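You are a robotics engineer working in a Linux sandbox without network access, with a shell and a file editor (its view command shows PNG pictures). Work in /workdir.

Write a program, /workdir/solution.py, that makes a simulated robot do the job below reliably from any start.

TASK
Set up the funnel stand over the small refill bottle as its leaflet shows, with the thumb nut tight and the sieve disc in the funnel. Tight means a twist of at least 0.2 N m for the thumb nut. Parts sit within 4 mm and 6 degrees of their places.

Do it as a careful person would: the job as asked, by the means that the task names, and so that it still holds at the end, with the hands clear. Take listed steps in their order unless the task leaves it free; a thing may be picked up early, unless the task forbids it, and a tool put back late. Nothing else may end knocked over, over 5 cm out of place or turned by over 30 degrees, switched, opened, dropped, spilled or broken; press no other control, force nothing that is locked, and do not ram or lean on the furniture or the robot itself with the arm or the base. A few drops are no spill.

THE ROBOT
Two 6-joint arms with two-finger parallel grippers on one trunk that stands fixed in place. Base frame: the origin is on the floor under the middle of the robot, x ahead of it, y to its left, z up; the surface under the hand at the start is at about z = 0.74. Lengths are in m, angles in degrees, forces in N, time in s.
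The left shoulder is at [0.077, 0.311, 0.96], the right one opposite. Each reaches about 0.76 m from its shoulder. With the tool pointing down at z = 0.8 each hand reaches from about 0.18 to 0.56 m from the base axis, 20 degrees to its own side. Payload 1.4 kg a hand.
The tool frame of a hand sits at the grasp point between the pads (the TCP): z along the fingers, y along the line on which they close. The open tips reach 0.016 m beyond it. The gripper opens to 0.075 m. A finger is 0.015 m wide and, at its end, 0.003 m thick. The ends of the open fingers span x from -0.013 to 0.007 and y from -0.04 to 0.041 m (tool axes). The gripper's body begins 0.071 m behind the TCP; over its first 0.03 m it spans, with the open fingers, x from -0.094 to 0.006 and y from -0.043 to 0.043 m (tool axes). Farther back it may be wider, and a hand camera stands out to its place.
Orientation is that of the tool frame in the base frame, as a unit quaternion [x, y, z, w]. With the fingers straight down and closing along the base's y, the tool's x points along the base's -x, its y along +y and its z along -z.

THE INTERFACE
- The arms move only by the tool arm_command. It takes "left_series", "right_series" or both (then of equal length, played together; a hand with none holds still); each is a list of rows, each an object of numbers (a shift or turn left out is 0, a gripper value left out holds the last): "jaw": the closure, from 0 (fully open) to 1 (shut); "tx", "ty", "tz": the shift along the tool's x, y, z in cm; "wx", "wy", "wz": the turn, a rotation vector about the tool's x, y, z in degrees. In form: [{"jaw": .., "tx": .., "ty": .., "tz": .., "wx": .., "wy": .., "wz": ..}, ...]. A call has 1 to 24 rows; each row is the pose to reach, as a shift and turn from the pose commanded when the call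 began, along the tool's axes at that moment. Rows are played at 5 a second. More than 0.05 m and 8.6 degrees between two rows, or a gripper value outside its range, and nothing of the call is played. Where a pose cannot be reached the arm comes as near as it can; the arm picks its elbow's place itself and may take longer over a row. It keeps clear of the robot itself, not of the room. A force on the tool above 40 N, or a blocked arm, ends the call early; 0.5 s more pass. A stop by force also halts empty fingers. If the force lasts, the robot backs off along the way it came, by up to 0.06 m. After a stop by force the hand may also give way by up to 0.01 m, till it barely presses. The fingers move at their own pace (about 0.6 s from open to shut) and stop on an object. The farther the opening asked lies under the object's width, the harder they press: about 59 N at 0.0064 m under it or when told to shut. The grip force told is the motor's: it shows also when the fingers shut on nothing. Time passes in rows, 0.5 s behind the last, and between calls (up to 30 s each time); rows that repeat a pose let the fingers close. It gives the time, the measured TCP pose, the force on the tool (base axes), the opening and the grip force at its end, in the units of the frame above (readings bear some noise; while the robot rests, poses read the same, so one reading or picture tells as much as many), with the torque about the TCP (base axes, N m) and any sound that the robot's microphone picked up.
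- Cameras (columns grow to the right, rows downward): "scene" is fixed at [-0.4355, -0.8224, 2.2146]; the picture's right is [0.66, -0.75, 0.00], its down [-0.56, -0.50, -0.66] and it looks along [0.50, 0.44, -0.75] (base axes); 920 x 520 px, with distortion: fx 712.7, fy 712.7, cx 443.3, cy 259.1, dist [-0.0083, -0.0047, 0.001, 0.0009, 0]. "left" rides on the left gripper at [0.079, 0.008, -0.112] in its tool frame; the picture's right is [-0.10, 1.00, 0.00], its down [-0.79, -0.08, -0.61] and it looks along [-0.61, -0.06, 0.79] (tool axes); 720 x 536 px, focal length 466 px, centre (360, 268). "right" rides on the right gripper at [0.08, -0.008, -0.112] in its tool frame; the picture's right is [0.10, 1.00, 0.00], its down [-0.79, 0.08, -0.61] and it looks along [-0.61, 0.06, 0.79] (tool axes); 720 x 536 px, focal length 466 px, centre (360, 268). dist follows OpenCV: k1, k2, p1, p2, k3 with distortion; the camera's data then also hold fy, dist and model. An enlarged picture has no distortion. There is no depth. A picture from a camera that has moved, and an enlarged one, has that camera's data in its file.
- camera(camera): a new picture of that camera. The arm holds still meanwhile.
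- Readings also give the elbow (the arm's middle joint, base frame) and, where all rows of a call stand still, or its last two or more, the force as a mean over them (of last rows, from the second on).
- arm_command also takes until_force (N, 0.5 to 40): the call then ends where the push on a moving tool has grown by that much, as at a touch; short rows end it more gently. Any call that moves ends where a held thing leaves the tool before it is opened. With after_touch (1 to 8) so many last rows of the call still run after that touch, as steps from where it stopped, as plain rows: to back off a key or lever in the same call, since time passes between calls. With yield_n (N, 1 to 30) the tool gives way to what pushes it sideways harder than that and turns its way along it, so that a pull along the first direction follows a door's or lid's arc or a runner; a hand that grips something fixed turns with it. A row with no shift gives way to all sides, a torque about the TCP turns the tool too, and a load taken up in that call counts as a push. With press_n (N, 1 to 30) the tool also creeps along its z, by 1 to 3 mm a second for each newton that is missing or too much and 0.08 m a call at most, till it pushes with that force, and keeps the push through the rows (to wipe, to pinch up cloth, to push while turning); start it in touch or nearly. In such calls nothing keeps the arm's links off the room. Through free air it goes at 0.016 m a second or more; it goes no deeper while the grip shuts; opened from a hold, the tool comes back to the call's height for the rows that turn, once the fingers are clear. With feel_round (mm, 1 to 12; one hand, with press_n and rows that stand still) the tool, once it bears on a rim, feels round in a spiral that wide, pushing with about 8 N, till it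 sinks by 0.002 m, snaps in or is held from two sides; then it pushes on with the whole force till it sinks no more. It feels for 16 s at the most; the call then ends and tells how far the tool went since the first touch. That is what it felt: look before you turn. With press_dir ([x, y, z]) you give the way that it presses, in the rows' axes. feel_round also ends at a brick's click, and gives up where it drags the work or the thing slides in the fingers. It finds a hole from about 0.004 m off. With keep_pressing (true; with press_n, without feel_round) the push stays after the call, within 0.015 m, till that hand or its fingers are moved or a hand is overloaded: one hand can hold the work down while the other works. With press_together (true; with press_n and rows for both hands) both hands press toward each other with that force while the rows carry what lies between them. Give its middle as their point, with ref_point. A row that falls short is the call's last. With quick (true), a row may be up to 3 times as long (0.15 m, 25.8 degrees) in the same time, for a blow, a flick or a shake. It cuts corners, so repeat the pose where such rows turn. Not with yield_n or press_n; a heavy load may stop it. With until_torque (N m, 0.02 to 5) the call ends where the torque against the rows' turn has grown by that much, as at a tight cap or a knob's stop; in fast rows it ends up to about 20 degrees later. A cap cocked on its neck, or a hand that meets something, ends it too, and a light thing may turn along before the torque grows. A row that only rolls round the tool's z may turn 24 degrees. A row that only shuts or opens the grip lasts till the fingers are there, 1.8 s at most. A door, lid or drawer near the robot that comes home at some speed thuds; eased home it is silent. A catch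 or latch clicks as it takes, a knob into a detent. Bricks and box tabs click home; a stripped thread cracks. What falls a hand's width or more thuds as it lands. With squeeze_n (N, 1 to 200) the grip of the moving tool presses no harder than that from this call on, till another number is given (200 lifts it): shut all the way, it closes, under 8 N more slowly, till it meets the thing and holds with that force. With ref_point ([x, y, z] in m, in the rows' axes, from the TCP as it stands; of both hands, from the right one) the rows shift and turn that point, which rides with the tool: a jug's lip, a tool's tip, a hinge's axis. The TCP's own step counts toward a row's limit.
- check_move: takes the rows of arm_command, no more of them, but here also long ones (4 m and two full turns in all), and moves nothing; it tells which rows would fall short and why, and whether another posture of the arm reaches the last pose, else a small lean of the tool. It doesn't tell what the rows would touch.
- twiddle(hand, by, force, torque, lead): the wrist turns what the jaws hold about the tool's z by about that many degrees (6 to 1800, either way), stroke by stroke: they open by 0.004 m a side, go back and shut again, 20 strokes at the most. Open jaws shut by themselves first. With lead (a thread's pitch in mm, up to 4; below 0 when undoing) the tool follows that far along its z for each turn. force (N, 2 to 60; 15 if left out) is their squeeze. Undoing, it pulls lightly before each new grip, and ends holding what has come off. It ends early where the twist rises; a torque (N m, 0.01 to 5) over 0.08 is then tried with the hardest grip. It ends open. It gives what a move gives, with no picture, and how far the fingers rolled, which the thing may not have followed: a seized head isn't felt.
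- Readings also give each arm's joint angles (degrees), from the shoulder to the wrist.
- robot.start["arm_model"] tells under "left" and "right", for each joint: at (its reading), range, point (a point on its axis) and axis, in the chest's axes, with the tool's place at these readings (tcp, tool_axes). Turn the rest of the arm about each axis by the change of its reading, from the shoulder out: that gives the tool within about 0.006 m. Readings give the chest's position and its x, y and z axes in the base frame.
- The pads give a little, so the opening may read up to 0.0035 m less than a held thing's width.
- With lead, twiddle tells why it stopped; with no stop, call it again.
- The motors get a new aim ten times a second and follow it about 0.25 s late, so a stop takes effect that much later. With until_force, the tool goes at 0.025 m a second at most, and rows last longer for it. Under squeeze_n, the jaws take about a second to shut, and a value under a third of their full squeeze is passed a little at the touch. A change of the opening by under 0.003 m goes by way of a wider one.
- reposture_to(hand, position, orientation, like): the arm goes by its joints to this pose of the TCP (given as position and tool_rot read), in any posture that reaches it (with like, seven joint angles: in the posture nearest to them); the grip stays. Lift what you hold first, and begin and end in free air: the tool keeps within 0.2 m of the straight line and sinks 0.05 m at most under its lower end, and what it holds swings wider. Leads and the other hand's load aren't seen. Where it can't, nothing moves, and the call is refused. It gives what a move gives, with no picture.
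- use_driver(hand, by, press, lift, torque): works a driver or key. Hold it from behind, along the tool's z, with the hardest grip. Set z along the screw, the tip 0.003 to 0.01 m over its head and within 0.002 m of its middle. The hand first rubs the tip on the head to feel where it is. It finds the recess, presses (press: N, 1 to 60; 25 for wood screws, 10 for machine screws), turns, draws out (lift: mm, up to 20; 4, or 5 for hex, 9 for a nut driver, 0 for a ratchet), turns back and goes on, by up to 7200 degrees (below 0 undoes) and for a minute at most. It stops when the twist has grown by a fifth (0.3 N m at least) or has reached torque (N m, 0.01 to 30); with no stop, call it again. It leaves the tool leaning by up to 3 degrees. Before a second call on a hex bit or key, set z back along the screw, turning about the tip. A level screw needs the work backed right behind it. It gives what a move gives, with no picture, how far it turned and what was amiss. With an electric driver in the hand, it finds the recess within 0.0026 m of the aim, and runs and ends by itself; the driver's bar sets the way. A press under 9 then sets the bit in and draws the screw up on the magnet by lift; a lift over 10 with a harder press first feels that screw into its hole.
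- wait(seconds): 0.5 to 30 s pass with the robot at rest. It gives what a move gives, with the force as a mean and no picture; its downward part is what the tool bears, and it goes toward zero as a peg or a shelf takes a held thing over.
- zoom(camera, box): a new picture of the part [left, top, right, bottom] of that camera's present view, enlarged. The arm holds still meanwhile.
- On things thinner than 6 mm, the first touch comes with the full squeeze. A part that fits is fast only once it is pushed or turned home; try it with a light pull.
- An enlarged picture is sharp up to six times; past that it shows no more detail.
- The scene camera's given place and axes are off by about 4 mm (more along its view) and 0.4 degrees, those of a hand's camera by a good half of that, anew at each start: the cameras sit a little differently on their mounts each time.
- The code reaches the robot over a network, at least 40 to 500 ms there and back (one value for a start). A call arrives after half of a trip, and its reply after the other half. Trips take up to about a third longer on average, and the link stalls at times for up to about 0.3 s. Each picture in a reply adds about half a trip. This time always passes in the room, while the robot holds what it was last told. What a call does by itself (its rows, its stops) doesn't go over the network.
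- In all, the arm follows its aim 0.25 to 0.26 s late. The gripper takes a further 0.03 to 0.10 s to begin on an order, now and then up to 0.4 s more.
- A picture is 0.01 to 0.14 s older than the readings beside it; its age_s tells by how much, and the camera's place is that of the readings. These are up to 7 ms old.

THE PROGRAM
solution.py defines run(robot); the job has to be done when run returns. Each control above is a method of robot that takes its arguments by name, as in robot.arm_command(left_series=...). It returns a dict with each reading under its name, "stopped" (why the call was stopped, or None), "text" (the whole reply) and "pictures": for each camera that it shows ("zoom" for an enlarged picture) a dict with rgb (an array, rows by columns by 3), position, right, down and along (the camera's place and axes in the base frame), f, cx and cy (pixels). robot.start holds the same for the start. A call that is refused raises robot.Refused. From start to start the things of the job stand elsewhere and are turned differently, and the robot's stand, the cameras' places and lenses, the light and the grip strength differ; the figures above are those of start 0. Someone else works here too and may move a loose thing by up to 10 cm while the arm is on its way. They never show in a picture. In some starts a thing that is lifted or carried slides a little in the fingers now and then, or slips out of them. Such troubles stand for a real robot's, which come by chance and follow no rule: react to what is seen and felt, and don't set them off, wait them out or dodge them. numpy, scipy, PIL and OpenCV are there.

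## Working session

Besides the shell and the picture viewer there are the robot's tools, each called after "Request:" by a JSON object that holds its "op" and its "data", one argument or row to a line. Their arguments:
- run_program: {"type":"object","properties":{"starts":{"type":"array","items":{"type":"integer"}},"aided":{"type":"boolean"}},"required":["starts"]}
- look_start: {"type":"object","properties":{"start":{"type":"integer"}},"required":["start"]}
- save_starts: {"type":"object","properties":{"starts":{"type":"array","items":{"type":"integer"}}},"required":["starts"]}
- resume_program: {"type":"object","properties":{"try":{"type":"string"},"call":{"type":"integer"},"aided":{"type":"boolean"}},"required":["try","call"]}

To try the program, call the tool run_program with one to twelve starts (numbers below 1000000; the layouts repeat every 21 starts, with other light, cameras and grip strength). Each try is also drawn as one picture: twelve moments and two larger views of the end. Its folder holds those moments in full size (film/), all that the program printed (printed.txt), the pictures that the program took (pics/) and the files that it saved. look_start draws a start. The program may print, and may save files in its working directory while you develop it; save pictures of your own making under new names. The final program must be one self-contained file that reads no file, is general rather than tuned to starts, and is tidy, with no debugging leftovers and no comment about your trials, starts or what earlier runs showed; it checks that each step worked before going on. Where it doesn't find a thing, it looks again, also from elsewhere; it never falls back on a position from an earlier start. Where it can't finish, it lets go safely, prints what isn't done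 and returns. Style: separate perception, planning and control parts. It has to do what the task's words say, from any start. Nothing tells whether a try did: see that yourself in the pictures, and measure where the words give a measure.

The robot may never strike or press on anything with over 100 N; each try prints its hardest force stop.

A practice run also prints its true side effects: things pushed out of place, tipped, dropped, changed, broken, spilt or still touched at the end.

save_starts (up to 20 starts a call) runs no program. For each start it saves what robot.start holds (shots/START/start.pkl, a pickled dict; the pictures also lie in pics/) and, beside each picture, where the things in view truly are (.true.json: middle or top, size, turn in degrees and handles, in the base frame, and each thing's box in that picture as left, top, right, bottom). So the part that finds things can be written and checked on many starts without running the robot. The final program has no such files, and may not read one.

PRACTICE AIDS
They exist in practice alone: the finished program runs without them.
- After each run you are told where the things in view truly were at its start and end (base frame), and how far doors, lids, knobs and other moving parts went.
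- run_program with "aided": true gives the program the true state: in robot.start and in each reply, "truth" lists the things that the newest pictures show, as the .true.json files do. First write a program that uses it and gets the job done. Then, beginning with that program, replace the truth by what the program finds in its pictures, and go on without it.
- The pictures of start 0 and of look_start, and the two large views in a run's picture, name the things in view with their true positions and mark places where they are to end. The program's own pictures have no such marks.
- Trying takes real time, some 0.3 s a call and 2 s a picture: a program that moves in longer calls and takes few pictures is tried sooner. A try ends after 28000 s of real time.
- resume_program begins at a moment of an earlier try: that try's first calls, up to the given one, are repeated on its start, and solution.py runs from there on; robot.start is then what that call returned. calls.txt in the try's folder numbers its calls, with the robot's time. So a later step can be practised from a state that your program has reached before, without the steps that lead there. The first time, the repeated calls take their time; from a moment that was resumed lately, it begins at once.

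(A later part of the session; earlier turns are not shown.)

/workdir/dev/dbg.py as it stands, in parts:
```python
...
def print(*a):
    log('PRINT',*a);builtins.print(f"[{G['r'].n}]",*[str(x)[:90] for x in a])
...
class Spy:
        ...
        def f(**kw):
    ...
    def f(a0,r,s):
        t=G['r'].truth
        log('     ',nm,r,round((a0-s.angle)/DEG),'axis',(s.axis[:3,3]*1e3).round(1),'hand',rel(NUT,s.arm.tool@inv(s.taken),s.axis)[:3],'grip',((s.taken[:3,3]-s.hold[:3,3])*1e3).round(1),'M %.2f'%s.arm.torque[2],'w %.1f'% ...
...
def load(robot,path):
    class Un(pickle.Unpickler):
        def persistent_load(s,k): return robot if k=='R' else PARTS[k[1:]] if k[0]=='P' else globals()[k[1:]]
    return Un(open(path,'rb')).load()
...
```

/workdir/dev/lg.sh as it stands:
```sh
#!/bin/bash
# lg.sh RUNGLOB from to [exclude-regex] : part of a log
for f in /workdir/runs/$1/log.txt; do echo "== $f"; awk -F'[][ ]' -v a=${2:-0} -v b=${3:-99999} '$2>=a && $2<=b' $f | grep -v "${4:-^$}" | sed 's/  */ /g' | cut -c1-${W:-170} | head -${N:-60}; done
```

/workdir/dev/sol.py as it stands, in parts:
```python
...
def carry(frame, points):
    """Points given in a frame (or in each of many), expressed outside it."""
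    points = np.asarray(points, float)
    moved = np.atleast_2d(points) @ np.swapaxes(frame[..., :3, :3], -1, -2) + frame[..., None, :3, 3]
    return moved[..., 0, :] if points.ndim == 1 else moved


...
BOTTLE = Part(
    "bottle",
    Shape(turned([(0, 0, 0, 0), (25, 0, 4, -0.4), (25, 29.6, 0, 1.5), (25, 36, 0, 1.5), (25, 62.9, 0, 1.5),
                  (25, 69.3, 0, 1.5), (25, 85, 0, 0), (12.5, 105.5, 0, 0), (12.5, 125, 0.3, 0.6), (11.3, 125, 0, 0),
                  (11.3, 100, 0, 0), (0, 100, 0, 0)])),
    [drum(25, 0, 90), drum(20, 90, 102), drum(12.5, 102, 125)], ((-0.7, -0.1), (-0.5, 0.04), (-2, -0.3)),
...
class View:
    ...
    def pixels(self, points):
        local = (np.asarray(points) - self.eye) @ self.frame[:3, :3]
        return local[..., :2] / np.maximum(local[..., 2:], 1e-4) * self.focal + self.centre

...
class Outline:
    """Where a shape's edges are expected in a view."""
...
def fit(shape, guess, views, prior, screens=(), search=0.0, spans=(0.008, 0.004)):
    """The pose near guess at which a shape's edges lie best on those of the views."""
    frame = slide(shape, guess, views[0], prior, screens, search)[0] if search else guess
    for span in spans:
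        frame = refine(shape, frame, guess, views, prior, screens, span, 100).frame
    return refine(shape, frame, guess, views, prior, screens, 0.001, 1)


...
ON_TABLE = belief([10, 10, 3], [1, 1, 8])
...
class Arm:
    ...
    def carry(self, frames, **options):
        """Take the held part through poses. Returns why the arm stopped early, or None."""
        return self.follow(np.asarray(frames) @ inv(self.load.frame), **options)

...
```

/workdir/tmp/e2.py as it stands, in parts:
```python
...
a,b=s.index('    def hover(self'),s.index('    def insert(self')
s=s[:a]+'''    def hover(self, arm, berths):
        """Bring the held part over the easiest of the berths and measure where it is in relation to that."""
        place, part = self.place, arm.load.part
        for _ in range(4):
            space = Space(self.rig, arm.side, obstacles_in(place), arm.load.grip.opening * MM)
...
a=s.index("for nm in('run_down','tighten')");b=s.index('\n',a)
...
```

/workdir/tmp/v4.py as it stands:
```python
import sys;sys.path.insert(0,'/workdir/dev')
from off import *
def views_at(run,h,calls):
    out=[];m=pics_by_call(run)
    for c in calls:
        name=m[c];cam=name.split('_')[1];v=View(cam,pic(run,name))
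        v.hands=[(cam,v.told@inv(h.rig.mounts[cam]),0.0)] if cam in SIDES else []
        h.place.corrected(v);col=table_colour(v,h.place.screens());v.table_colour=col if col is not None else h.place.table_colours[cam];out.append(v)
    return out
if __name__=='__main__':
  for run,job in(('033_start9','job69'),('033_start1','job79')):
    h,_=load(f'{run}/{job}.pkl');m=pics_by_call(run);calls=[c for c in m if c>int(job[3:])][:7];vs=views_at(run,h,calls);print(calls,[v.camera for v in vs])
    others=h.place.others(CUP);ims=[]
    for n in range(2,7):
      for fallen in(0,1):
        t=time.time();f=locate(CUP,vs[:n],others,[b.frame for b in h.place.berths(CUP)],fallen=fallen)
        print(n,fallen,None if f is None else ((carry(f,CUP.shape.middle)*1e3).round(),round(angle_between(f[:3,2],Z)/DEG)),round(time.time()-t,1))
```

Request:
{"op": "run_program", "data": {
  "starts": [3,4,5,6,7,8,9,10,12,18,19,20],
  "aided": true
}}

```text
start 3: the program ran to its end; ended at 1259 s after 599 calls; force stops 0; side effects: none; picture: runs/035_start3/film.png
truly, at the start (base frame, m): drip cup middle [0.403, -0.156, 0.749], turned 159.0 degrees; small refill bottle middle [0.427, -0.366, 0.802], turned 73.0 degrees; square post middle [0.628, 0.014, 0.849], turned -93.0 degrees; ring arm middle [0.496, 0.077, 0.746], turned 79.0 degrees; small orange funnel middle [0.518, 0.21, 0.779], turned -115.0 degrees; sieve disc middle [0.508, -0.342, 0.755], turned 70.0 degrees; thumb nut middle [0.591, -0.379, 0.747], turned -56.0 degrees
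truly, at the end (base frame, m): drip cup middle [0.569, -0.235, 0.767], turned 84.0 degrees; small refill bottle middle [0.568, -0.235, 0.823], turned 148.0 degrees; square post middle [0.57, -0.14, 0.853], turned -91.0 degrees; ring arm middle [0.567, -0.198, 0.927], turned -93.0 degrees; small orange funnel middle [0.518, 0.21, 0.779], turned -115.0 degrees; sieve disc middle [0.508, -0.342, 0.755], turned 70.0 degrees; thumb nut middle [0.57, -0.14, 0.94], turned -73.0 degrees; funnel stand base middle [0.57, -0.2, 0.774], turned -90.0 degrees; funnel stand leaflet middle [0.832, -0.284, 0.873], turned -91.0 degrees; funnel holder middle [0.629, 0.063, 0.78], turned -94.0 degrees
[126] Setback: the post is no longer in the fingers.
[134] Setback: there is no way to take the post.
[143] Setback: there is no way to take the post.
[163] Setback: the right arm did not get through (it fell short).
[359] Setback: the thumb nut is no longer in the fingers.
[571] Setback: the right arm did not get through (it fell short).
[599] STOP
[599] CAPPED
calls 599 time 1259 cpu 117

start 4: the program ran to its end; ended at 919 s after 465 calls; force stops 0; side effects: none; picture: runs/035_start4/film.png
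truly, at the start (base frame, m): drip cup middle [0.311, -0.178, 0.749], turned 148.0 degrees; small refill bottle middle [0.206, -0.448, 0.802], turned 176.0 degrees; square post middle [0.655, 0.021, 0.849], turned -155.0 degrees; ring arm middle [0.403, 0.004, 0.746], turned -144.0 degrees; small orange funnel middle [0.465, 0.055, 0.779], turned -84.0 degrees; sieve disc middle [0.424, -0.298, 0.755], turned -3.0 degrees; thumb nut middle [0.616, -0.18, 0.747], turned 38.0 degrees
truly, at the end (base frame, m): drip cup middle [0.484, -0.179, 0.767], turned 88.0 degrees; small refill bottle middle [0.484, -0.179, 0.823], turned -128.0 degrees; square post middle [0.552, -0.113, 0.853], turned -136.0 degrees; ring arm middle [0.51, -0.153, 0.927], turned -136.0 degrees; small orange funnel middle [0.733, 0.06, 0.797], turned -11.0 degrees; sieve disc middle [0.398, -0.291, 0.755], turned -1.0 degrees; thumb nut middle [0.552, -0.113, 0.94], turned -36.0 degrees; funnel stand base middle [0.509, -0.155, 0.774], turned -135.0 degrees; funnel stand leaflet middle [0.722, -0.323, 0.873], turned -134.0 degrees; funnel holder middle [0.697, 0.044, 0.78], turned -156.0 degrees
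[103] Setback: the bottle is no longer in the fingers.
[266] Setback: the thumb nut is no longer in the fingers.
[465] STOP
[465] CAPPED
calls 465 time 919 cpu 73

start 5: the program ran to its end; ended at 1113 s after 521 calls; force stops 0; side effects: none; picture: runs/035_start5/film.png
truly, at the start (base frame, m): drip cup middle [0.413, -0.241, 0.749], turned -73.0 degrees; small refill bottle middle [0.327, -0.138, 0.802], turned -178.0 degrees; square post middle [0.593, 0.15, 0.849], turned -71.0 degrees; ring arm middle [0.35, 0.149, 0.746], turned -104.0 degrees; small orange funnel middle [0.637, -0.127, 0.779], turned 148.0 degrees; sieve disc middle [0.523, -0.405, 0.755], turned 180.0 degrees; thumb nut middle [0.379, -0.008, 0.747], turned 145.0 degrees; funnel stand base middle [0.52, -0.1, 0.774], turned -90.0 degrees
truly, at the end (base frame, m): drip cup middle [0.519, -0.135, 0.767], turned -4.0 degrees; small refill bottle middle [0.519, -0.135, 0.823], turned -147.0 degrees; square post middle [0.52, -0.04, 0.853], turned -91.0 degrees; ring arm middle [0.516, -0.098, 0.927], turned -94.0 degrees; small orange funnel middle [0.637, -0.127, 0.779], turned 148.0 degrees; sieve disc middle [0.523, -0.405, 0.755], turned 180.0 degrees; thumb nut middle [0.52, -0.04, 0.94], turned -21.0 degrees; funnel stand base middle [0.52, -0.1, 0.774], turned -90.0 degrees; funnel stand leaflet middle [0.79, -0.078, 0.873], turned -90.0 degrees; funnel holder middle [0.576, 0.197, 0.78], turned -71.0 degrees
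[149] Setback: the bottle would not go into its place.
[249] Setback: the ring arm is no longer in the fingers.
[305] Setback: the thumb nut is no longer in the fingers.
[319] Setback: the thumb nut is not where it was.
[521] STOP
[521] CAPPED
calls 521 time 1112 cpu 105

start 6: the program ran to its end; ended at 979 s after 365 calls; force stops 0; side effects: none; picture: runs/035_start6/film.png
truly, at the start (base frame, m): drip cup middle [0.477, -0.298, 0.749], turned 65.0 degrees; small refill bottle middle [0.367, -0.161, 0.802], turned 109.0 degrees; square post middle [0.67, 0.131, 0.849], turned -53.0 degrees; ring arm middle [0.487, 0.244, 0.746], turned 105.0 degrees; small orange funnel middle [0.45, 0.288, 0.791], turned 28.0 degrees; sieve disc middle [0.63, -0.248, 0.755], turned -23.0 degrees; thumb nut middle [0.506, 0.101, 0.747], turned 28.0 degrees
truly, at the end (base frame, m): drip cup middle [0.569, -0.085, 0.767], turned 154.0 degrees; small refill bottle middle [0.569, -0.085, 0.823], turned -174.0 degrees; square post middle [0.57, 0.009, 0.853], turned 0.0 degrees; ring arm middle [0.57, -0.049, 0.923], turned -90.0 degrees; small orange funnel middle [0.617, 0.204, 0.797], turned 95.0 degrees; sieve disc middle [0.63, -0.248, 0.755], turned -23.0 degrees; thumb nut middle [0.685, 0.048, 0.754], turned 161.0 degrees
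[272] Setback: the thumb nut is no longer in the fingers.
[297] Setback: the thumb nut is no longer in the fingers.
[319] Setback: the thumb nut is no longer in the fingers.
[327] Setback: there is no way to take the thumb nut.
[334] Setback: there is no way to take the thumb nut.
[340] Setback: there is no way to take the thumb nut.
[346] Setback: there is no way to take the thumb nut.
[352] Setback: there is no way to take the thumb nut.
[358] Setback: there is no way to take the thumb nut.
[364] Setback: there is no way to take the thumb nut.
[365] Not in place: thumb nut, funnel, sieve disc.
calls 365 time 978 cpu 217

start 7: the program ran to its end; ended at 1054 s after 478 calls; force stops 0; side effects: none; picture: runs/035_start7/film.png
truly, at the start (base frame, m): drip cup middle [0.312, -0.021, 0.749], turned -117.0 degrees; small refill bottle middle [0.349, -0.147, 0.802], turned 163.0 degrees; square post middle [0.553, 0.151, 0.849], turned -69.0 degrees; ring arm middle [0.306, 0.188, 0.746], turned 78.0 degrees; small orange funnel middle [0.575, -0.043, 0.779], turned -15.0 degrees; sieve disc middle [0.49, -0.375, 0.755], turned 71.0 degrees; thumb nut middle [0.346, -0.245, 0.747], turned 113.0 degrees; funnel stand base middle [0.47, -0.05, 0.774], turned -90.0 degrees; funnel holder middle [0.535, 0.197, 0.78], turned -69.0 degrees
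truly, at the end (base frame, m): drip cup middle [0.469, -0.085, 0.767], turned -41.0 degrees; small refill bottle middle [0.41, -0.264, 0.764], turned -134.0 degrees; square post middle [0.47, 0.01, 0.853], turned 179.0 degrees; ring arm middle [0.467, -0.048, 0.927], turned -93.0 degrees; small orange funnel middle [0.575, -0.043, 0.779], turned -15.0 degrees; sieve disc middle [0.49, -0.375, 0.755], turned 71.0 degrees; thumb nut middle [0.47, 0.01, 0.94], turned 74.0 degrees; funnel stand base middle [0.47, -0.05, 0.774], turned -90.0 degrees; funnel holder middle [0.535, 0.198, 0.78], turned -69.0 degrees; funnel stand leaflet middle [0.737, -0.067, 0.873], turned -91.0 degrees
[137] Setback: the post is no longer in the fingers.
[258] Setback: the thumb nut is no longer in the fingers.
[478] STOP
[478] CAPPED
calls 478 time 1053 cpu 116

start 8: the program ran to its end; ended at 981 s after 319 calls; force stops 0; side effects: none; picture: runs/035_start8/film.png
truly, at the start (base frame, m): drip cup middle [0.274, -0.074, 0.749], turned 165.0 degrees; small refill bottle middle [0.412, -0.298, 0.802], turned 21.0 degrees; square post middle [0.541, 0.176, 0.849], turned -73.0 degrees; ring arm middle [0.307, 0.23, 0.746], turned 175.0 degrees; small orange funnel middle [0.504, 0.105, 0.779], turned -172.0 degrees; sieve disc middle [0.366, -0.064, 0.755], turned 9.0 degrees; thumb nut middle [0.3, 0.116, 0.747], turned -37.0 degrees; funnel holder middle [0.526, 0.224, 0.78], turned -73.0 degrees; funnel stand base middle [0.47, -0.05, 0.774], turned -90.0 degrees; funnel stand leaflet middle [0.683, -0.122, 0.873], turned -93.0 degrees
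truly, at the end (base frame, m): 
[228] Setback: the thumb nut is no longer in the fingers.
[233] Setback: there is no way to take the thumb nut.
[242] Setback: the thumb nut is not where it was.
[252] Setback: the thumb nut is not where it was.
[261] Setback: the thumb nut is not where it was.
[263] Setback: there is no room to grip the thumb nut.
[265] Setback: there is no room to grip the thumb nut.
[267] Setback: there is no room to grip the thumb nut.
[272] Setback: there is no room to grip the thumb nut.
[317] Setback: the thumb nut is no longer in the fingers.
[319] Not in place: thumb nut, funnel, sieve disc.
calls 319 time 980 cpu 312

start 9: the program ran to its end; ended at 1009 s after 469 calls; force stops 0; side effects: none; picture: runs/035_start9/film.png
truly, at the start (base frame, m): drip cup middle [0.35, -0.338, 0.749], turned -128.0 degrees; small refill bottle middle [0.509, -0.589, 0.802], turned 44.0 degrees; square post middle [0.484, 0.104, 0.849], turned -110.0 degrees; ring arm middle [0.269, 0.025, 0.746], turned 43.0 degrees; small orange funnel middle [0.525, 0.038, 0.779], turned 87.0 degrees; sieve disc middle [0.508, -0.437, 0.755], turned 2.0 degrees; thumb nut middle [0.332, -0.086, 0.747], turned -23.0 degrees; funnel stand base middle [0.47, -0.15, 0.774], turned -90.0 degrees; funnel holder middle [0.501, 0.151, 0.78], turned -110.0 degrees; funnel stand leaflet middle [0.695, -0.254, 0.873], turned -92.0 degrees
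truly, at the end (base frame, m): drip cup middle [0.47, -0.185, 0.767], turned -55.0 degrees; small refill bottle middle [0.471, -0.185, 0.823], turned 149.0 degrees; square post middle [0.47, -0.09, 0.853], turned 89.0 degrees; ring arm middle [0.467, -0.148, 0.926], turned -93.0 degrees; small orange funnel middle [0.525, 0.038, 0.779], turned 87.0 degrees; sieve disc middle [0.508, -0.437, 0.755], turned 2.0 degrees; thumb nut middle [0.47, -0.091, 0.94], turned -134.0 degrees; funnel stand base middle [0.47, -0.15, 0.774], turned -90.0 degrees; funnel stand leaflet middle [0.695, -0.254, 0.873], turned -92.0 degrees; funnel holder middle [0.5, 0.15, 0.78], turned -110.0 degrees
[134] Setback: the post is no longer in the fingers.
[145] Setback: there is no room to grip the post.
[284] Setback: the thumb nut is no longer in the fingers.
[469] STOP
[469] CAPPED
calls 469 time 1008 cpu 93

start 10: the program ran to its end; ended at 582 s after 132 calls; force stops 0; side effects: none; picture: runs/035_start10/film.png
truly, at the start (base frame, m): drip cup middle [0.562, -0.18, 0.749], turned 90.0 degrees; small refill bottle middle [0.291, -0.162, 0.802], turned -168.0 degrees; square post middle [0.516, 0.271, 0.849], turned -93.0 degrees; ring arm middle [0.302, 0.23, 0.746], turned 163.0 degrees; small orange funnel middle [0.339, 0.28, 0.779], turned -110.0 degrees; sieve disc middle [0.378, -0.143, 0.755], turned -79.0 degrees; thumb nut middle [0.336, 0.107, 0.747], turned 6.0 degrees; funnel holder middle [0.519, 0.321, 0.78], turned -93.0 degrees; funnel stand base middle [0.47, 0.05, 0.774], turned -90.0 degrees
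truly, at the end (base frame, m): drip cup middle [0.47, 0.015, 0.767], turned 120.0 degrees; small refill bottle middle [0.197, -0.099, 0.764], turned 39.0 degrees; square post middle [0.516, 0.271, 0.849], turned -93.0 degrees; ring arm middle [0.302, 0.23, 0.746], turned 163.0 degrees; small orange funnel middle [0.339, 0.28, 0.779], turned -110.0 degrees; sieve disc middle [0.378, -0.143, 0.755], turned -79.0 degrees; thumb nut middle [0.336, 0.107, 0.747], turned 6.0 degrees; funnel holder middle [0.519, 0.321, 0.78], turned -93.0 degrees
[93] Setback: the bottle is no longer in the fingers.
[99] Setback: there is no way to take the bottle.
[103] Setback: there is no way to take the bottle.
[107] Setback: there is no way to take the bottle.
[111] Setback: there is no way to take the bottle.
[115] Setback: there is no way to take the bottle.
[119] Setback: there is no way to take the bottle.
[123] Setback: there is no way to take the bottle.
[127] Setback: there is no way to take the bottle.
[131] Setback: there is no way to take the bottle.
[132] Not in place: bottle, post, ring arm, thumb nut, funnel, sieve disc.
calls 132 time 582 cpu 277

start 12: the program ran to its end; ended at 901 s after 440 calls; force stops 0; side effects: none; picture: runs/035_start12/film.png
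truly, at the start (base frame, m): drip cup middle [0.331, -0.043, 0.749], turned -94.0 degrees; small refill bottle middle [0.382, -0.134, 0.802], turned 110.0 degrees; square post middle [0.49, 0.173, 0.849], turned -109.0 degrees; ring arm middle [0.302, 0.132, 0.746], turned 78.0 degrees; small orange funnel middle [0.568, 0.218, 0.779], turned -42.0 degrees; sieve disc middle [0.522, -0.286, 0.755], turned -36.0 degrees; thumb nut middle [0.693, 0.159, 0.747], turned -124.0 degrees; funnel stand base middle [0.52, -0.1, 0.774], turned -90.0 degrees; funnel holder middle [0.506, 0.22, 0.78], turned -109.0 degrees; funnel stand leaflet middle [0.747, -0.155, 0.873], turned -79.0 degrees
truly, at the end (base frame, m): drip cup middle [0.521, -0.135, 0.767], turned -80.0 degrees; small refill bottle middle [0.521, -0.135, 0.823], turned 50.0 degrees; square post middle [0.52, -0.04, 0.853], turned -91.0 degrees; ring arm middle [0.518, -0.098, 0.927], turned -92.0 degrees; small orange funnel middle [0.568, 0.218, 0.779], turned -42.0 degrees; sieve disc middle [0.522, -0.286, 0.755], turned -36.0 degrees; thumb nut middle [0.52, -0.04, 0.94], turned -63.0 degrees; funnel stand base middle [0.52, -0.1, 0.774], turned -90.0 degrees; funnel stand leaflet middle [0.747, -0.155, 0.873], turned -79.0 degrees; funnel holder middle [0.504, 0.22, 0.78], turned -109.0 degrees
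[205] Setback: the thumb nut is no longer in the fingers.
[219] Setback: the thumb nut is not where it was.
[233] Setback: the thumb nut is no longer in the fingers.
[440] STOP
[440] CAPPED
calls 440 time 900 cpu 86

start 18: the program ran to its end; ended at 1662 s after 561 calls; force stops 0; side effects: fs nut is still touched; picture: runs/035_start18/film.png
truly, at the start (base frame, m): drip cup middle [0.306, -0.076, 0.749], turned -132.0 degrees; small refill bottle middle [0.269, -0.25, 0.802], turned -116.0 degrees; square post middle [0.532, 0.162, 0.849], turned -81.0 degrees; ring arm middle [0.287, 0.068, 0.746], turned 132.0 degrees; small orange funnel middle [0.309, 0.204, 0.779], turned 0.0 degrees; sieve disc middle [0.455, -0.369, 0.755], turned 41.0 degrees; thumb nut middle [0.584, 0.087, 0.747], turned -103.0 degrees; funnel stand base middle [0.47, -0.05, 0.774], turned -90.0 degrees; funnel holder middle [0.524, 0.211, 0.78], turned -81.0 degrees
truly, at the end (base frame, m): drip cup middle [0.47, -0.085, 0.767], turned 168.0 degrees; small refill bottle middle [0.47, -0.084, 0.823], turned -41.0 degrees; square post middle [0.47, 0.009, 0.853], turned -90.0 degrees; ring arm middle [0.47, -0.049, 0.923], turned -90.0 degrees; small orange funnel middle [0.292, 0.21, 0.759], turned 24.0 degrees; sieve disc middle [0.455, -0.369, 0.755], turned 41.0 degrees; funnel holder middle [0.524, 0.211, 0.78], turned -81.0 degrees
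[242] Setback: the thumb nut is no longer in the fingers.
[278] Setback: not found: thumb nut.
[307] Setback: not found: thumb nut.
[341] Setback: not found: thumb nut.
[376] Setback: not found: thumb nut.
[417] Setback: not found: thumb nut.
[450] Setback: not found: thumb nut.
[488] Setback: not found: thumb nut.
[525] Setback: not found: thumb nut.
[560] Setback: not found: thumb nut.
[561] Not in place: thumb nut, funnel, sieve disc.
calls 561 time 1662 cpu 304

start 19: the program ran to its end; ended at 942 s after 489 calls; force stops 0; side effects: none; picture: runs/035_start19/film.png
truly, at the start (base frame, m): drip cup middle [0.406, 0.113, 0.749], turned -76.0 degrees; small refill bottle middle [0.364, -0.181, 0.802], turned -175.0 degrees; square post middle [0.539, 0.119, 0.849], turned -107.0 degrees; ring arm middle [0.285, 0.169, 0.746], turned 127.0 degrees; small orange funnel middle [0.391, 0.249, 0.779], turned -50.0 degrees; sieve disc middle [0.527, -0.363, 0.755], turned 111.0 degrees; thumb nut middle [0.234, -0.074, 0.747], turned -88.0 degrees; funnel holder middle [0.553, 0.167, 0.78], turned -107.0 degrees; funnel stand base middle [0.47, -0.05, 0.774], turned -90.0 degrees
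truly, at the end (base frame, m): drip cup middle [0.471, -0.085, 0.767], turned -150.0 degrees; small refill bottle middle [0.471, -0.084, 0.823], turned -114.0 degrees; square post middle [0.47, 0.01, 0.853], turned -1.0 degrees; ring arm middle [0.467, -0.048, 0.927], turned -93.0 degrees; small orange funnel middle [0.391, 0.249, 0.779], turned -50.0 degrees; sieve disc middle [0.527, -0.363, 0.755], turned 111.0 degrees; thumb nut middle [0.47, 0.01, 0.94], turned -33.0 degrees; funnel stand base middle [0.47, -0.05, 0.774], turned -90.0 degrees; funnel holder middle [0.552, 0.168, 0.78], turned -108.0 degrees; funnel stand leaflet middle [0.742, 0.0, 0.873], turned -91.0 degrees
[132] Setback: the post is no longer in the fingers.
[140] Setback: there is no way to take the post.
[299] Setback: the thumb nut is no longer in the fingers.
[489] STOP
[489] CAPPED
calls 489 time 942 cpu 92

start 20: the program ran to its end; ended at 917 s after 484 calls; force stops 0; side effects: none; picture: runs/035_start20/film.png
truly, at the start (base frame, m): drip cup middle [0.414, -0.21, 0.749], turned -23.0 degrees; small refill bottle middle [0.547, -0.246, 0.802], turned 73.0 degrees; square post middle [0.564, 0.147, 0.849], turned -82.0 degrees; ring arm middle [0.387, 0.224, 0.746], turned 54.0 degrees; small orange funnel middle [0.571, 0.326, 0.779], turned -146.0 degrees; sieve disc middle [0.236, -0.217, 0.755], turned -174.0 degrees; thumb nut middle [0.363, 0.017, 0.747], turned 9.0 degrees; funnel stand base middle [0.47, -0.05, 0.774], turned -90.0 degrees; funnel holder middle [0.556, 0.197, 0.78], turned -82.0 degrees
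truly, at the end (base frame, m): drip cup middle [0.47, -0.084, 0.767], turned 36.0 degrees; small refill bottle middle [0.471, -0.084, 0.823], turned 118.0 degrees; square post middle [0.47, 0.01, 0.853], turned -91.0 degrees; ring arm middle [0.468, -0.048, 0.927], turned -92.0 degrees; small orange funnel middle [0.571, 0.326, 0.779], turned -146.0 degrees; thumb nut middle [0.47, 0.01, 0.94], turned -71.0 degrees; funnel stand base middle [0.47, -0.05, 0.774], turned -90.0 degrees; funnel stand leaflet middle [0.73, -0.084, 0.873], turned -89.0 degrees; funnel holder middle [0.556, 0.197, 0.78], turned -82.0 degrees
[203] Setback: the thumb nut is no longer in the fingers.
[260] Setback: the thumb nut is no longer in the fingers.
[484] STOP
[484] CAPPED
calls 484 time 916 cpu 85
```

```bash
cd /workdir; N=70 W=200 dev/lg.sh 035_start5 85 175 "base\|MOVE cpu" | head -70
```

```text
== /workdir/runs/035_start5/log.txt
[87 241s] examine bottle 0.82/1.00 0.81/1.00 ('at', [319.0, -134.0, 741.0], 'tilt', 0, 'd', [0.9, -1.3, -0.3, 0.0, 0.2, 0.0]) T:[0.327, -0.138, 0.802] y-178.0 t0 d11
[89 242s] examine bottle 0.83/1.00 0.83/1.00 ('at', [319.0, -134.0, 741.0], 'tilt', 0, 'd', [-0.4, 0.2, -0.2, -0.0, 0.0, 0.0]) T:[0.327, -0.138, 0.802] y-178.0 t0 d12
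[92 247s] grip w 46.8 miss [ 0.8 -0.2 -0.5] shift [-1.6 0.6 -1.7 -0. 0. -0.3]
[94 248s] load |65 |65 |60 |49 |49 [ 1.1 -0.2 7.7 0.2 4.2 -0.1] w 46.8 d13
[100 260s] load |66 72 69 |65 71 65 |54 46 41 |54 46 42 |66 72 69 |65 73 74 |49 67 51 |28 20 56 |45 65 68 |24 14 22 |31 14 30 [-1.4 -0.7 0.6 0. 0.3 -0. ] w 46.8 d14
[100 260s] right 0.85/0.26 0.66/0.83 [ 0.4 1.1 -0.7 -0.2 -0.1 0. ] d15
[100 260s] left 0.68/0.90 0.47/0.60 [-2.6 0.7 1.7 0.3 -4.4 0. ] d16
[100 260s] scene 0.77/0.46 0.74/0.05 [-3.6 -3. 1.6 0.8 -0.6 0. ] d17
[100 260s] gauge bottle [ 0.2 1.1 -0.5 -0.2 -0.1 -0. ] sd 2.2 T:[0.516, -0.137, 0.875] y107.0 t4
[105 267s] descended [ 1. -0.7 1. -0. -0.2 0. ] lead [ 0.6 0.4 0.8 -0. -0.2 0.1]
[106 269s] carry 10 [ 0.4 0.3 9.2 -0.1 -0.1 -0. ] M 0.07 w 46.8 
[107 272s] carry 10 [ 0.8 -0.1 9.1 -0.2 -0.3 0. ] M 0.01 w 46.8 
[108 277s] carry 20 [-0.5 0.7 9.7 0. 0.1 0. ] M -0.02 w 46.8 
[109 281s] carry 20 [-0. 0.2 9.7 -0.1 -0.1 0. ] M -0.01 w 46.8 
[110 286s] carry 20 [-0.4 0.6 10. -0.1 -0.1 -0. ] M 0.03 w 46.8 
[111 290s] carry 20 [-0.3 0.8 9.9 0. 0.1 0. ] M 0.00 w 46.8 
[111 290s] insert False
[118 295s] load |64 72 61 |64 72 60 |55 48 46 |54 48 47 |64 72 61 |64 71 59 |61 26 16 |29 17 37 |38 65 51 |21 12 29 |18 14 13 [ 1.3 -0.2 0.3 -0.1 0.7 0. ] w 46.8 d18
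[118 295s] right 0.84/0.31 0.64/0.89 [ 0.3 1.3 -1.3 0. 0.1 -0. ] d19
[118 295s] left 0.67/0.91 0.46/0.60 [-3.1 1.2 1.7 0.3 -4.3 -0. ] d20
[118 295s] scene 0.77/0.52 0.74/0.08 [-4.2 -2.9 1.5 0.6 -2.1 0. ] d21
[118 295s] gauge bottle [ 0.1 1.3 -1. 0. 0.1 0. ] sd 2.1 T:[0.514, -0.141, 0.873] y107.0 t4
[123 302s] descended [ 1.7 -0.9 2.2 0.1 -0.1 -0. ] lead [ 0.2 -0.4 0.9 0.1 -0.3 -0. ]
[124 305s] carry 10 [ 0.2 1.2 7.9 -0.2 -0.3 -0. ] M 0.03 w 46.8 
[125 307s] carry 10 [ 0.4 -0.2 8. -0.2 -0.4 0. ] M 0.02 w 46.8 
[126 312s] carry 20 [-0.5 -0.1 8.3 -0. -0.3 0. ] M -0.02 w 46.8 
[127 316s] carry 20 [-0.2 0.3 8.4 -0.2 0. 0. ] M 0.03 w 46.8 
[128 321s] carry 20 [ 0.5 0.6 8.6 -0.1 -0.2 0. ] M 0.01 w 46.8 
[129 326s] carry 20 [ 0.4 -0.4 8.8 -0.2 -0.1 0. ] M 0.01 w 46.8 
[129 326s] insert False
[136 330s] load |64 40 62 |64 41 61 |53 47 45 |53 47 45 |64 40 62 |64 71 61 |47 65 63 |32 18 65 |20 20 5 |19 15 26 |18 13 12 [ 0.5 -1.1 -2. -0.1 0.7 0. ] w 46.8 d22
[136 330s] dropped [1] of 2
[136 330s] right 0.84/0.26 0.65/0.89 [ 0.8 0.6 -1.9 -0.2 -0.3 -0. ] d23
[136 330s] left 0.68/0.92 0.77/0.47 [-2.1 3. 8.5 0.3 -4.3 -0. ] d24
[136 330s] scene 0.75/0.53 0.69/0.07 [-3.8 -3.3 1.7 0.6 -1.5 -0. ] d25
[136 330s] gauge bottle [ 0.4 0.6 -1.5 -0.1 -0.3 -0. ] sd 2.2 T:[0.516, -0.142, 0.877] y107.0 t5
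[141 337s] descended [-0.6 0.3 -1.8 -0.1 -0. 0. ] lead [ 1.1 0.2 2.7 0.3 -0.4 0.1]
[142 340s] carry 10 [ 1.4 -0.7 4.4 -0. -0.3 -0. ] M -0.02 w 46.8 
[143 343s] carry 10 [ 1.9 -0.4 5.3 -0.2 -0.4 -0. ] M 0.00 w 46.8 
[144 347s] carry 20 [ 1.2 0.4 5.4 -0.1 -0.3 -0. ] M 0.05 w 46.8 
[145 352s] carry 20 [ 0.7 0.1 5. -0. -0.1 -0. ] M 0.01 w 46.8 
[146 356s] carry 20 [ 1.3 0.9 5.3 0.1 -0.5 0. ] M 0.06 w 46.8 
[147 361s] carry 20 [ 1. 0.2 5.5 -0.1 -0.3 0. ] M 0.05 w 46.8 
[147 361s] insert False
[149 363s] PRINT Setback: the bottle would not go into its place.
[153 368s] load |64 63 56 |64 63 57 |42 44 42 |50 44 43 |64 63 56 |58 29 33 |50 46 38 |23 25 24 |30 32 35 |16 14 33 |21 17 18 [-1.1 -0.8 -1.2 0. -0.3 -0. ] w 46.8 d26
[158 375s] descended [ 0.9 -0.7 -0.4 -0.3 -0.1 0. ] lead [ 1.6 0.3 1.6 -0.1 -0.3 0.1]
[159 378s] carry 10 [-0.4 -0.4 -1.8 0.2 0.3 -0. ] M -0.02 w 46.8 
[159 378s] insert True
[161 380s] MOVED bottle [0.437, -0.313, 0.807] -> [0.438, -0.308, 0.802] tilt 0 yaw 137.0 137.0
[163 382s] examine bottle 0.86/0.98 0.86/0.98 ('at', [430.0, -305.0, 741.0], 'tilt', 0, 'd', [-0.3, -4.7, 1.5, 0.0, 0.0, 0.0]) T:[0.438, -0.308, 0.802] y137.0 t0 d27
[163 382s] TAKE bottle right 0 lean 22 cost 0.0 -> drip cup
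[168 397s] examine bottle 0.80/0.99 0.80/0.99 ('at', [430.0, -302.0, 741.0], 'tilt', 0, 'd', [0.3, 2.2, -0.7, -0.1, 0.1, 0.0]) T:[0.438, -0.308, 0.802] y137.0 t0 d28
[170 398s] examine bottle 0.82/1.00 0.82/1.00 ('at', [430.0, -304.0, 741.0], 'tilt', 0, 'd', [0.4, -1.3, 0.3, 0.0, -0.0, -0.0]) T:[0.438, -0.308, 0.802] y137.0 t0 d29
[173 403s] grip w 45.9 miss [-0.6 -0.4 0.6] shift [-0.4 -0.8 -1.9 0. -0.1 0.2]
[175 404s] load |67 |67 |52 |49 |48 [ 0.8 0.5 5.1 0.5 2.9 -0.2] w 45.8 d30
```

```bash
cd /workdir; N=40 W=200 dev/lg.sh 035_start7 128 190 "base\|MOVE cpu\|carry"; grep -h "MOVED bottle" runs/035_start7/log.txt | cut -c1-150;  grep -h "audit" runs/035_start7/log.txt | cut -c1-200
```

```text
== /workdir/runs/035_start7/log.txt
[132 332s] grip w 15.6 miss [-0.8 -0.1 -0.8] shift [ 1. -0.3 0.4 0.1 0.3 -0.1]
[134 333s] load |71 |71 |57 |47 [ 0.4 -0. 0. -0. 0.3 -0.1] w 15.6 d23
[135 336s] FAULT drop post [540. 87. 812.] 8
[137 340s] PRINT Setback: the post is no longer in the fingers.
[142 353s] find post 2 [518. 55. 748.] 90 T:[0.467, 0.133, 0.748] y34.0 t90
[144 361s] examine post 0.81/1.00 0.84/1.00 0.73/1.00 ('at', [520.0, 56.0, 748.0], 'tilt', 90, 'd', [1.8, 0.7, -0.3, -0.0, -0.0, 0.1]) T:[0.467, 0.133, 0.748] y34.0 t90 d24
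[144 361s] audit 3 [] [] ['0.00/0.00', '0.91/0.53', '0.83/0.49', '0.00/0.00', '0.87/0.71', '0.86/0.93']
[146 370s] examine post 0.86/1.00 0.86/1.00 0.79/0.99 ('at', [517.0, 53.0, 749.0], 'tilt', 90, 'd', [-3.0, -3.3, 1.0, 0.1, -0.1, -0.3]) T:[0.467, 0.133, 0.748] y34.0 t90 d25
[148 372s] examine post 0.83/1.00 0.84/1.00 0.74/1.00 ('at', [517.0, 54.0, 749.0], 'tilt', 90, 'd', [-0.0, 1.1, 0.2, 0.0, -0.1, 0.1]) T:[0.467, 0.133, 0.748] y34.0 t90 d26
[151 377s] grip w 15.2 miss [ 0.7 -0.1 0. ] shift [ 1.6 -0.1 0.3 -0.1 -0.1 0. ]
[153 378s] load |76 [ 0.7 -0.2 -0.6 -0. -0. -0. ] w 15.2 d27
[161 393s] load |81 85 0 |67 85 0 |60 63 36 |51 62 38 |51 56 26 |33 57 28 [ 0.6 1. 0.4 0.1 0. -0.1] w 15.2 d28
[161 393s] left 0.80/0.43 0.83/0.67 [ 0.2 -0.9 1.7 0.2 -0.3 0.1] d29
[161 393s] right 0.88/0.21 0.85/0.36 [-1.2 -0.5 0.9 0.3 -0.5 0.7] d30
[161 393s] scene 0.83/0.28 0.00/0.00 [ 0. -0. 0. 0. -0. 0.] d31
[161 393s] gauge post [-0. -1. 0.7 0.2 -0.3 0.3] sd 1.0 T:[0.47, 0.008, 0.944] y-180.0 t1
[166 401s] descended [-1.3 -3.8 2.1 -0.5 0.1 0.1] lead [-0.2 -2.4 9.6 -1.3 -0.8 -0.7]
[173 419s] insert True
[179 423s] left 0.77/0.67 0.88/0.77 [-0.2 -0.4 1.2 -0.4 0.6 0.1] d32
[179 423s] right 0.79/0.23 0.89/0.33 [-0.7 0.5 -0. -0.2 -0.8 0.2] d33
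[179 423s] scene 0.69/0.42 0.90/0.14 [-0.2 0.1 -0. -0.2 -0.2 0.5] d34
[179 423s] gauge post [ 0.6 -0.2 0.3 -0.1 -0. 0.2] sd 2.7 T:[0.47, 0.01, 0.853] y180.0 t0
[179 423s] TAKE ring arm left 0 lean 22 cost 1.5 -> (array([0.5, 0.2, 0.7]), 0)
[183 442s] examine ring arm 0.79/0.75 0.79/0.75 ('at', [289.0, 132.0, 742.0], 'tilt', 0, 'd', [-1.5, -0.0, 2.3, -0.3, 0.1, -0.1]) T:[0.306, 0.188, 0.746] y78.0 t0 d35
[185 444s] examine ring arm 0.77/0.80 0.77/0.79 ('at', [289.0, 132.0, 742.0], 'tilt', 0, 'd', [-0.7, -0.5, -0.1, -0.1, 0.1, -0.1]) T:[0.306, 0.188, 0.746] y78.0 t0 d36
[188 449s] grip w 14.5 miss [-0.4 -0.4 0.6] shift [-0.4 -0. -0.4 0.4 0. -0.2]
[190 450s] load |69 [ 0.5 -0.7 -0.6 0.2 -0. 0.1] w 14.5 d37
[257 576s]    MOVED bottle [0.47, -0.085, 0.823] -> [0.451, -0.243, 0.765] tilt 90 yaw -151.0 48.0
[258 578s]    MOVED bottle [0.451, -0.243, 0.765] -> [0.411, -0.287, 0.765] tilt 90 yaw 48.0 -132.0
[281 665s]    MOVED bottle [0.411, -0.285, 0.764] -> [0.406, -0.283, 0.764] tilt 90 yaw -132.0 -131.0
[282 667s]    MOVED bottle [0.406, -0.283, 0.764] -> [0.41, -0.264, 0.764] tilt 90 yaw -131.0 -134.0
[144 361s]  audit 3 [] [] ['0.00/0.00', '0.91/0.53', '0.83/0.49', '0.00/0.00', '0.87/0.71', '0.86/0.93']
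[268 613s]  audit 3 [] [] ['0.00/0.00', '0.00/0.00', '0.00/0.00', '0.00/0.00', '0.00/0.00', '0.24/0.18', '0.00/0.00', '0.00/0.00', '0.00/0.00', '0.00/0.00', '0.00/0.00', '0.69/0.03']
```

```bash
cd /workdir; python3 dev/show.py 035_start5 13,16,24,30 >/dev/null; cat dev/show.py
```

```text
import sys,glob;sys.path.insert(0,'/workdir/dev')
from vis import *
d=glob.glob(f'/workdir/runs/{sys.argv[1]}*')[0];fs=sorted(glob.glob(d+'/d*.jpg'))
if len(sys.argv)>2: fs=eval(f'fs[{sys.argv[2]}]') if ':' in sys.argv[2] else [fs[int(i)-1] for i in sys.argv[2].split(',')]
cols=2 if len(fs)<=4 else 3 if len(fs)<=9 else 4 if len(fs)<=12 else 5;w=1800//cols
mosaic([cv2.imread(f) for f in fs],cols,(min(w,800),int(min(w,800)*.7)),'/workdir/tmp/a.png');print(len(fs))
```

View /workdir/tmp/a.png

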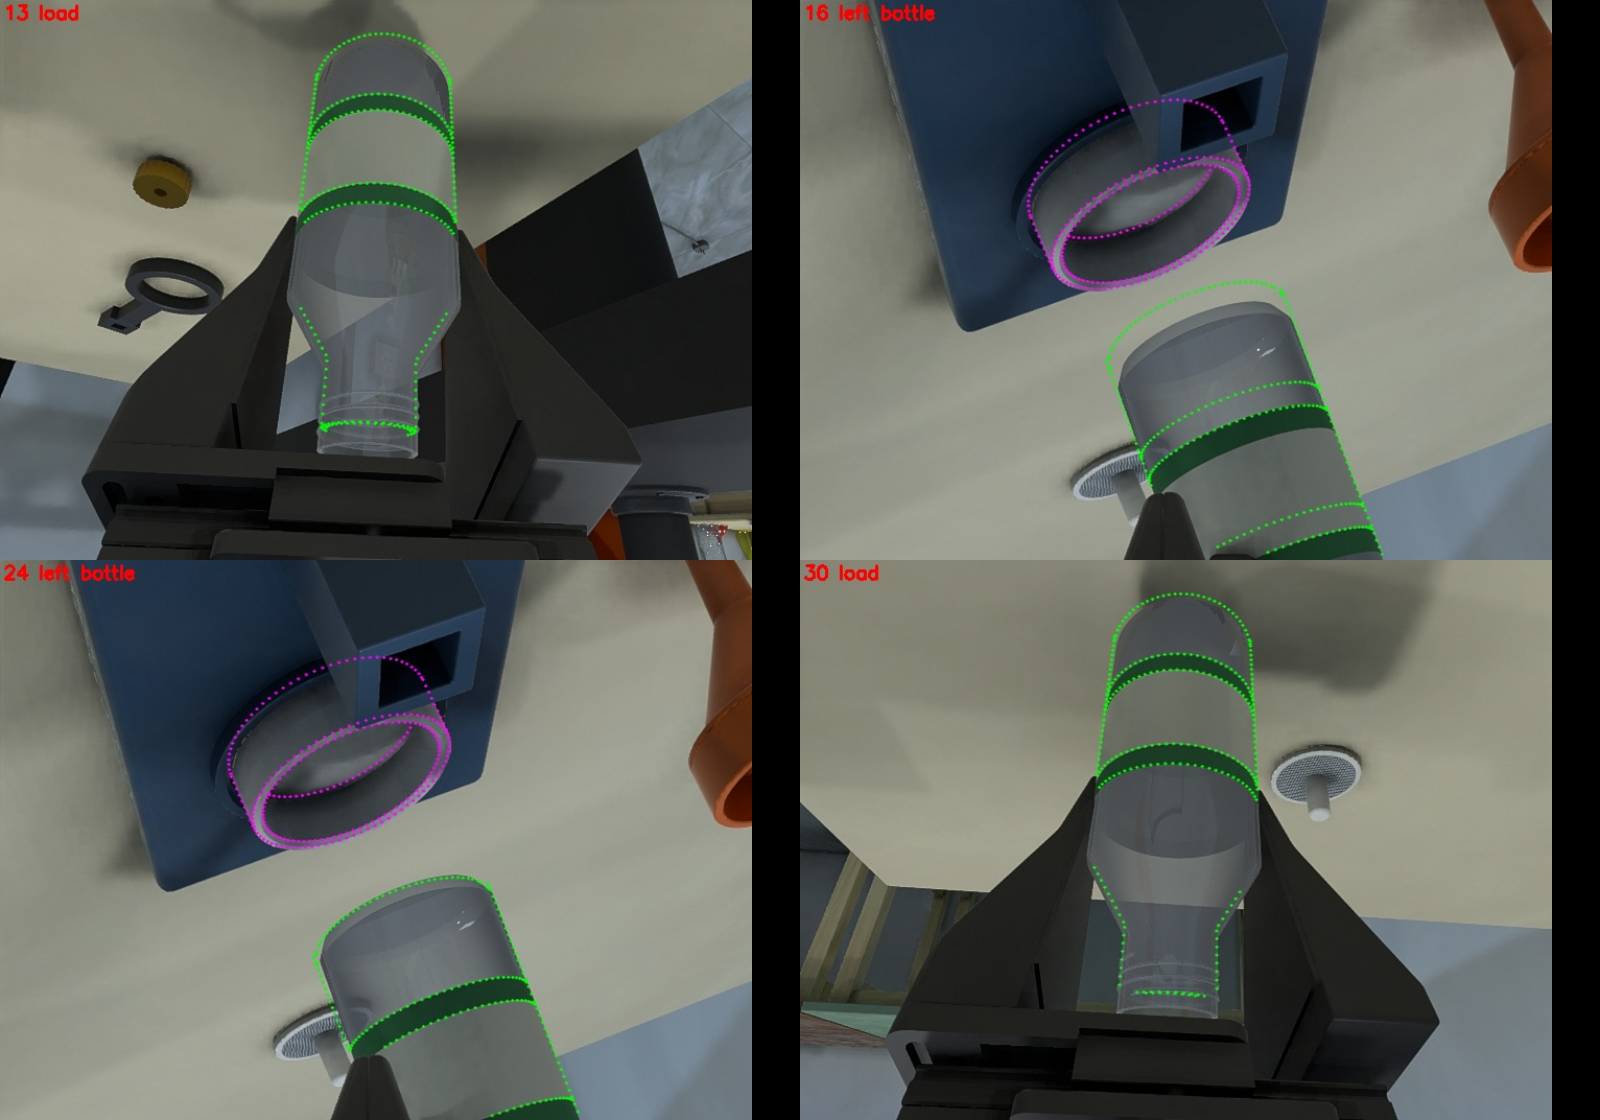

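```bash
cd /workdir; cat > tmp/b1.py <<'E'
from v4 import *
run='035_start5';js=sorted(int(f.split('job')[1][:-4]) for f in glob.glob(f'/workdir/runs/{run}/job*'));print(js[:6])
h,_=load(f'{run}/job{[j for j in js if j<87][-1]}.pkl')
vs=views_at(run,h,[87,89,94]);ims=[];T=h.place.loose[BOTTLE]
for v in vs[:2]:
    v.screens=[];f=fit(BOTTLE.shape,T,[v],ON_TABLE,(),0.01);T=f.frame;print(f.score)
    c=v.pixels(carry(T,[0,0,.095])).astype(int);k=4;r=110
    im=cv2.resize(np.ascontiguousarray(v.rgb[c[1]-r:c[1]+r,c[0]-r:c[0]+r,::-1]),None,fx=k,fy=k,interpolation=cv2.INTER_CUBIC)
    im=np.clip((im.astype(float)-40)*1.8,0,255).astype(np.uint8)
    for p in Outline(BOTTLE.shape,T,v,[]).pixels: cv2.circle(im,tuple(((p-c+r+.5)*k-.5).astype(int).tolist()),2,(0,255,0),-1)
    ims.append(im)
cv2.imwrite('/workdir/tmp/a.png',np.hstack(ims))
E
cd tmp; python3 b1.py
```

```text
[0, 52, 82, 149, 163, 194]
0.8165194537053749
0.8328617258259257
```

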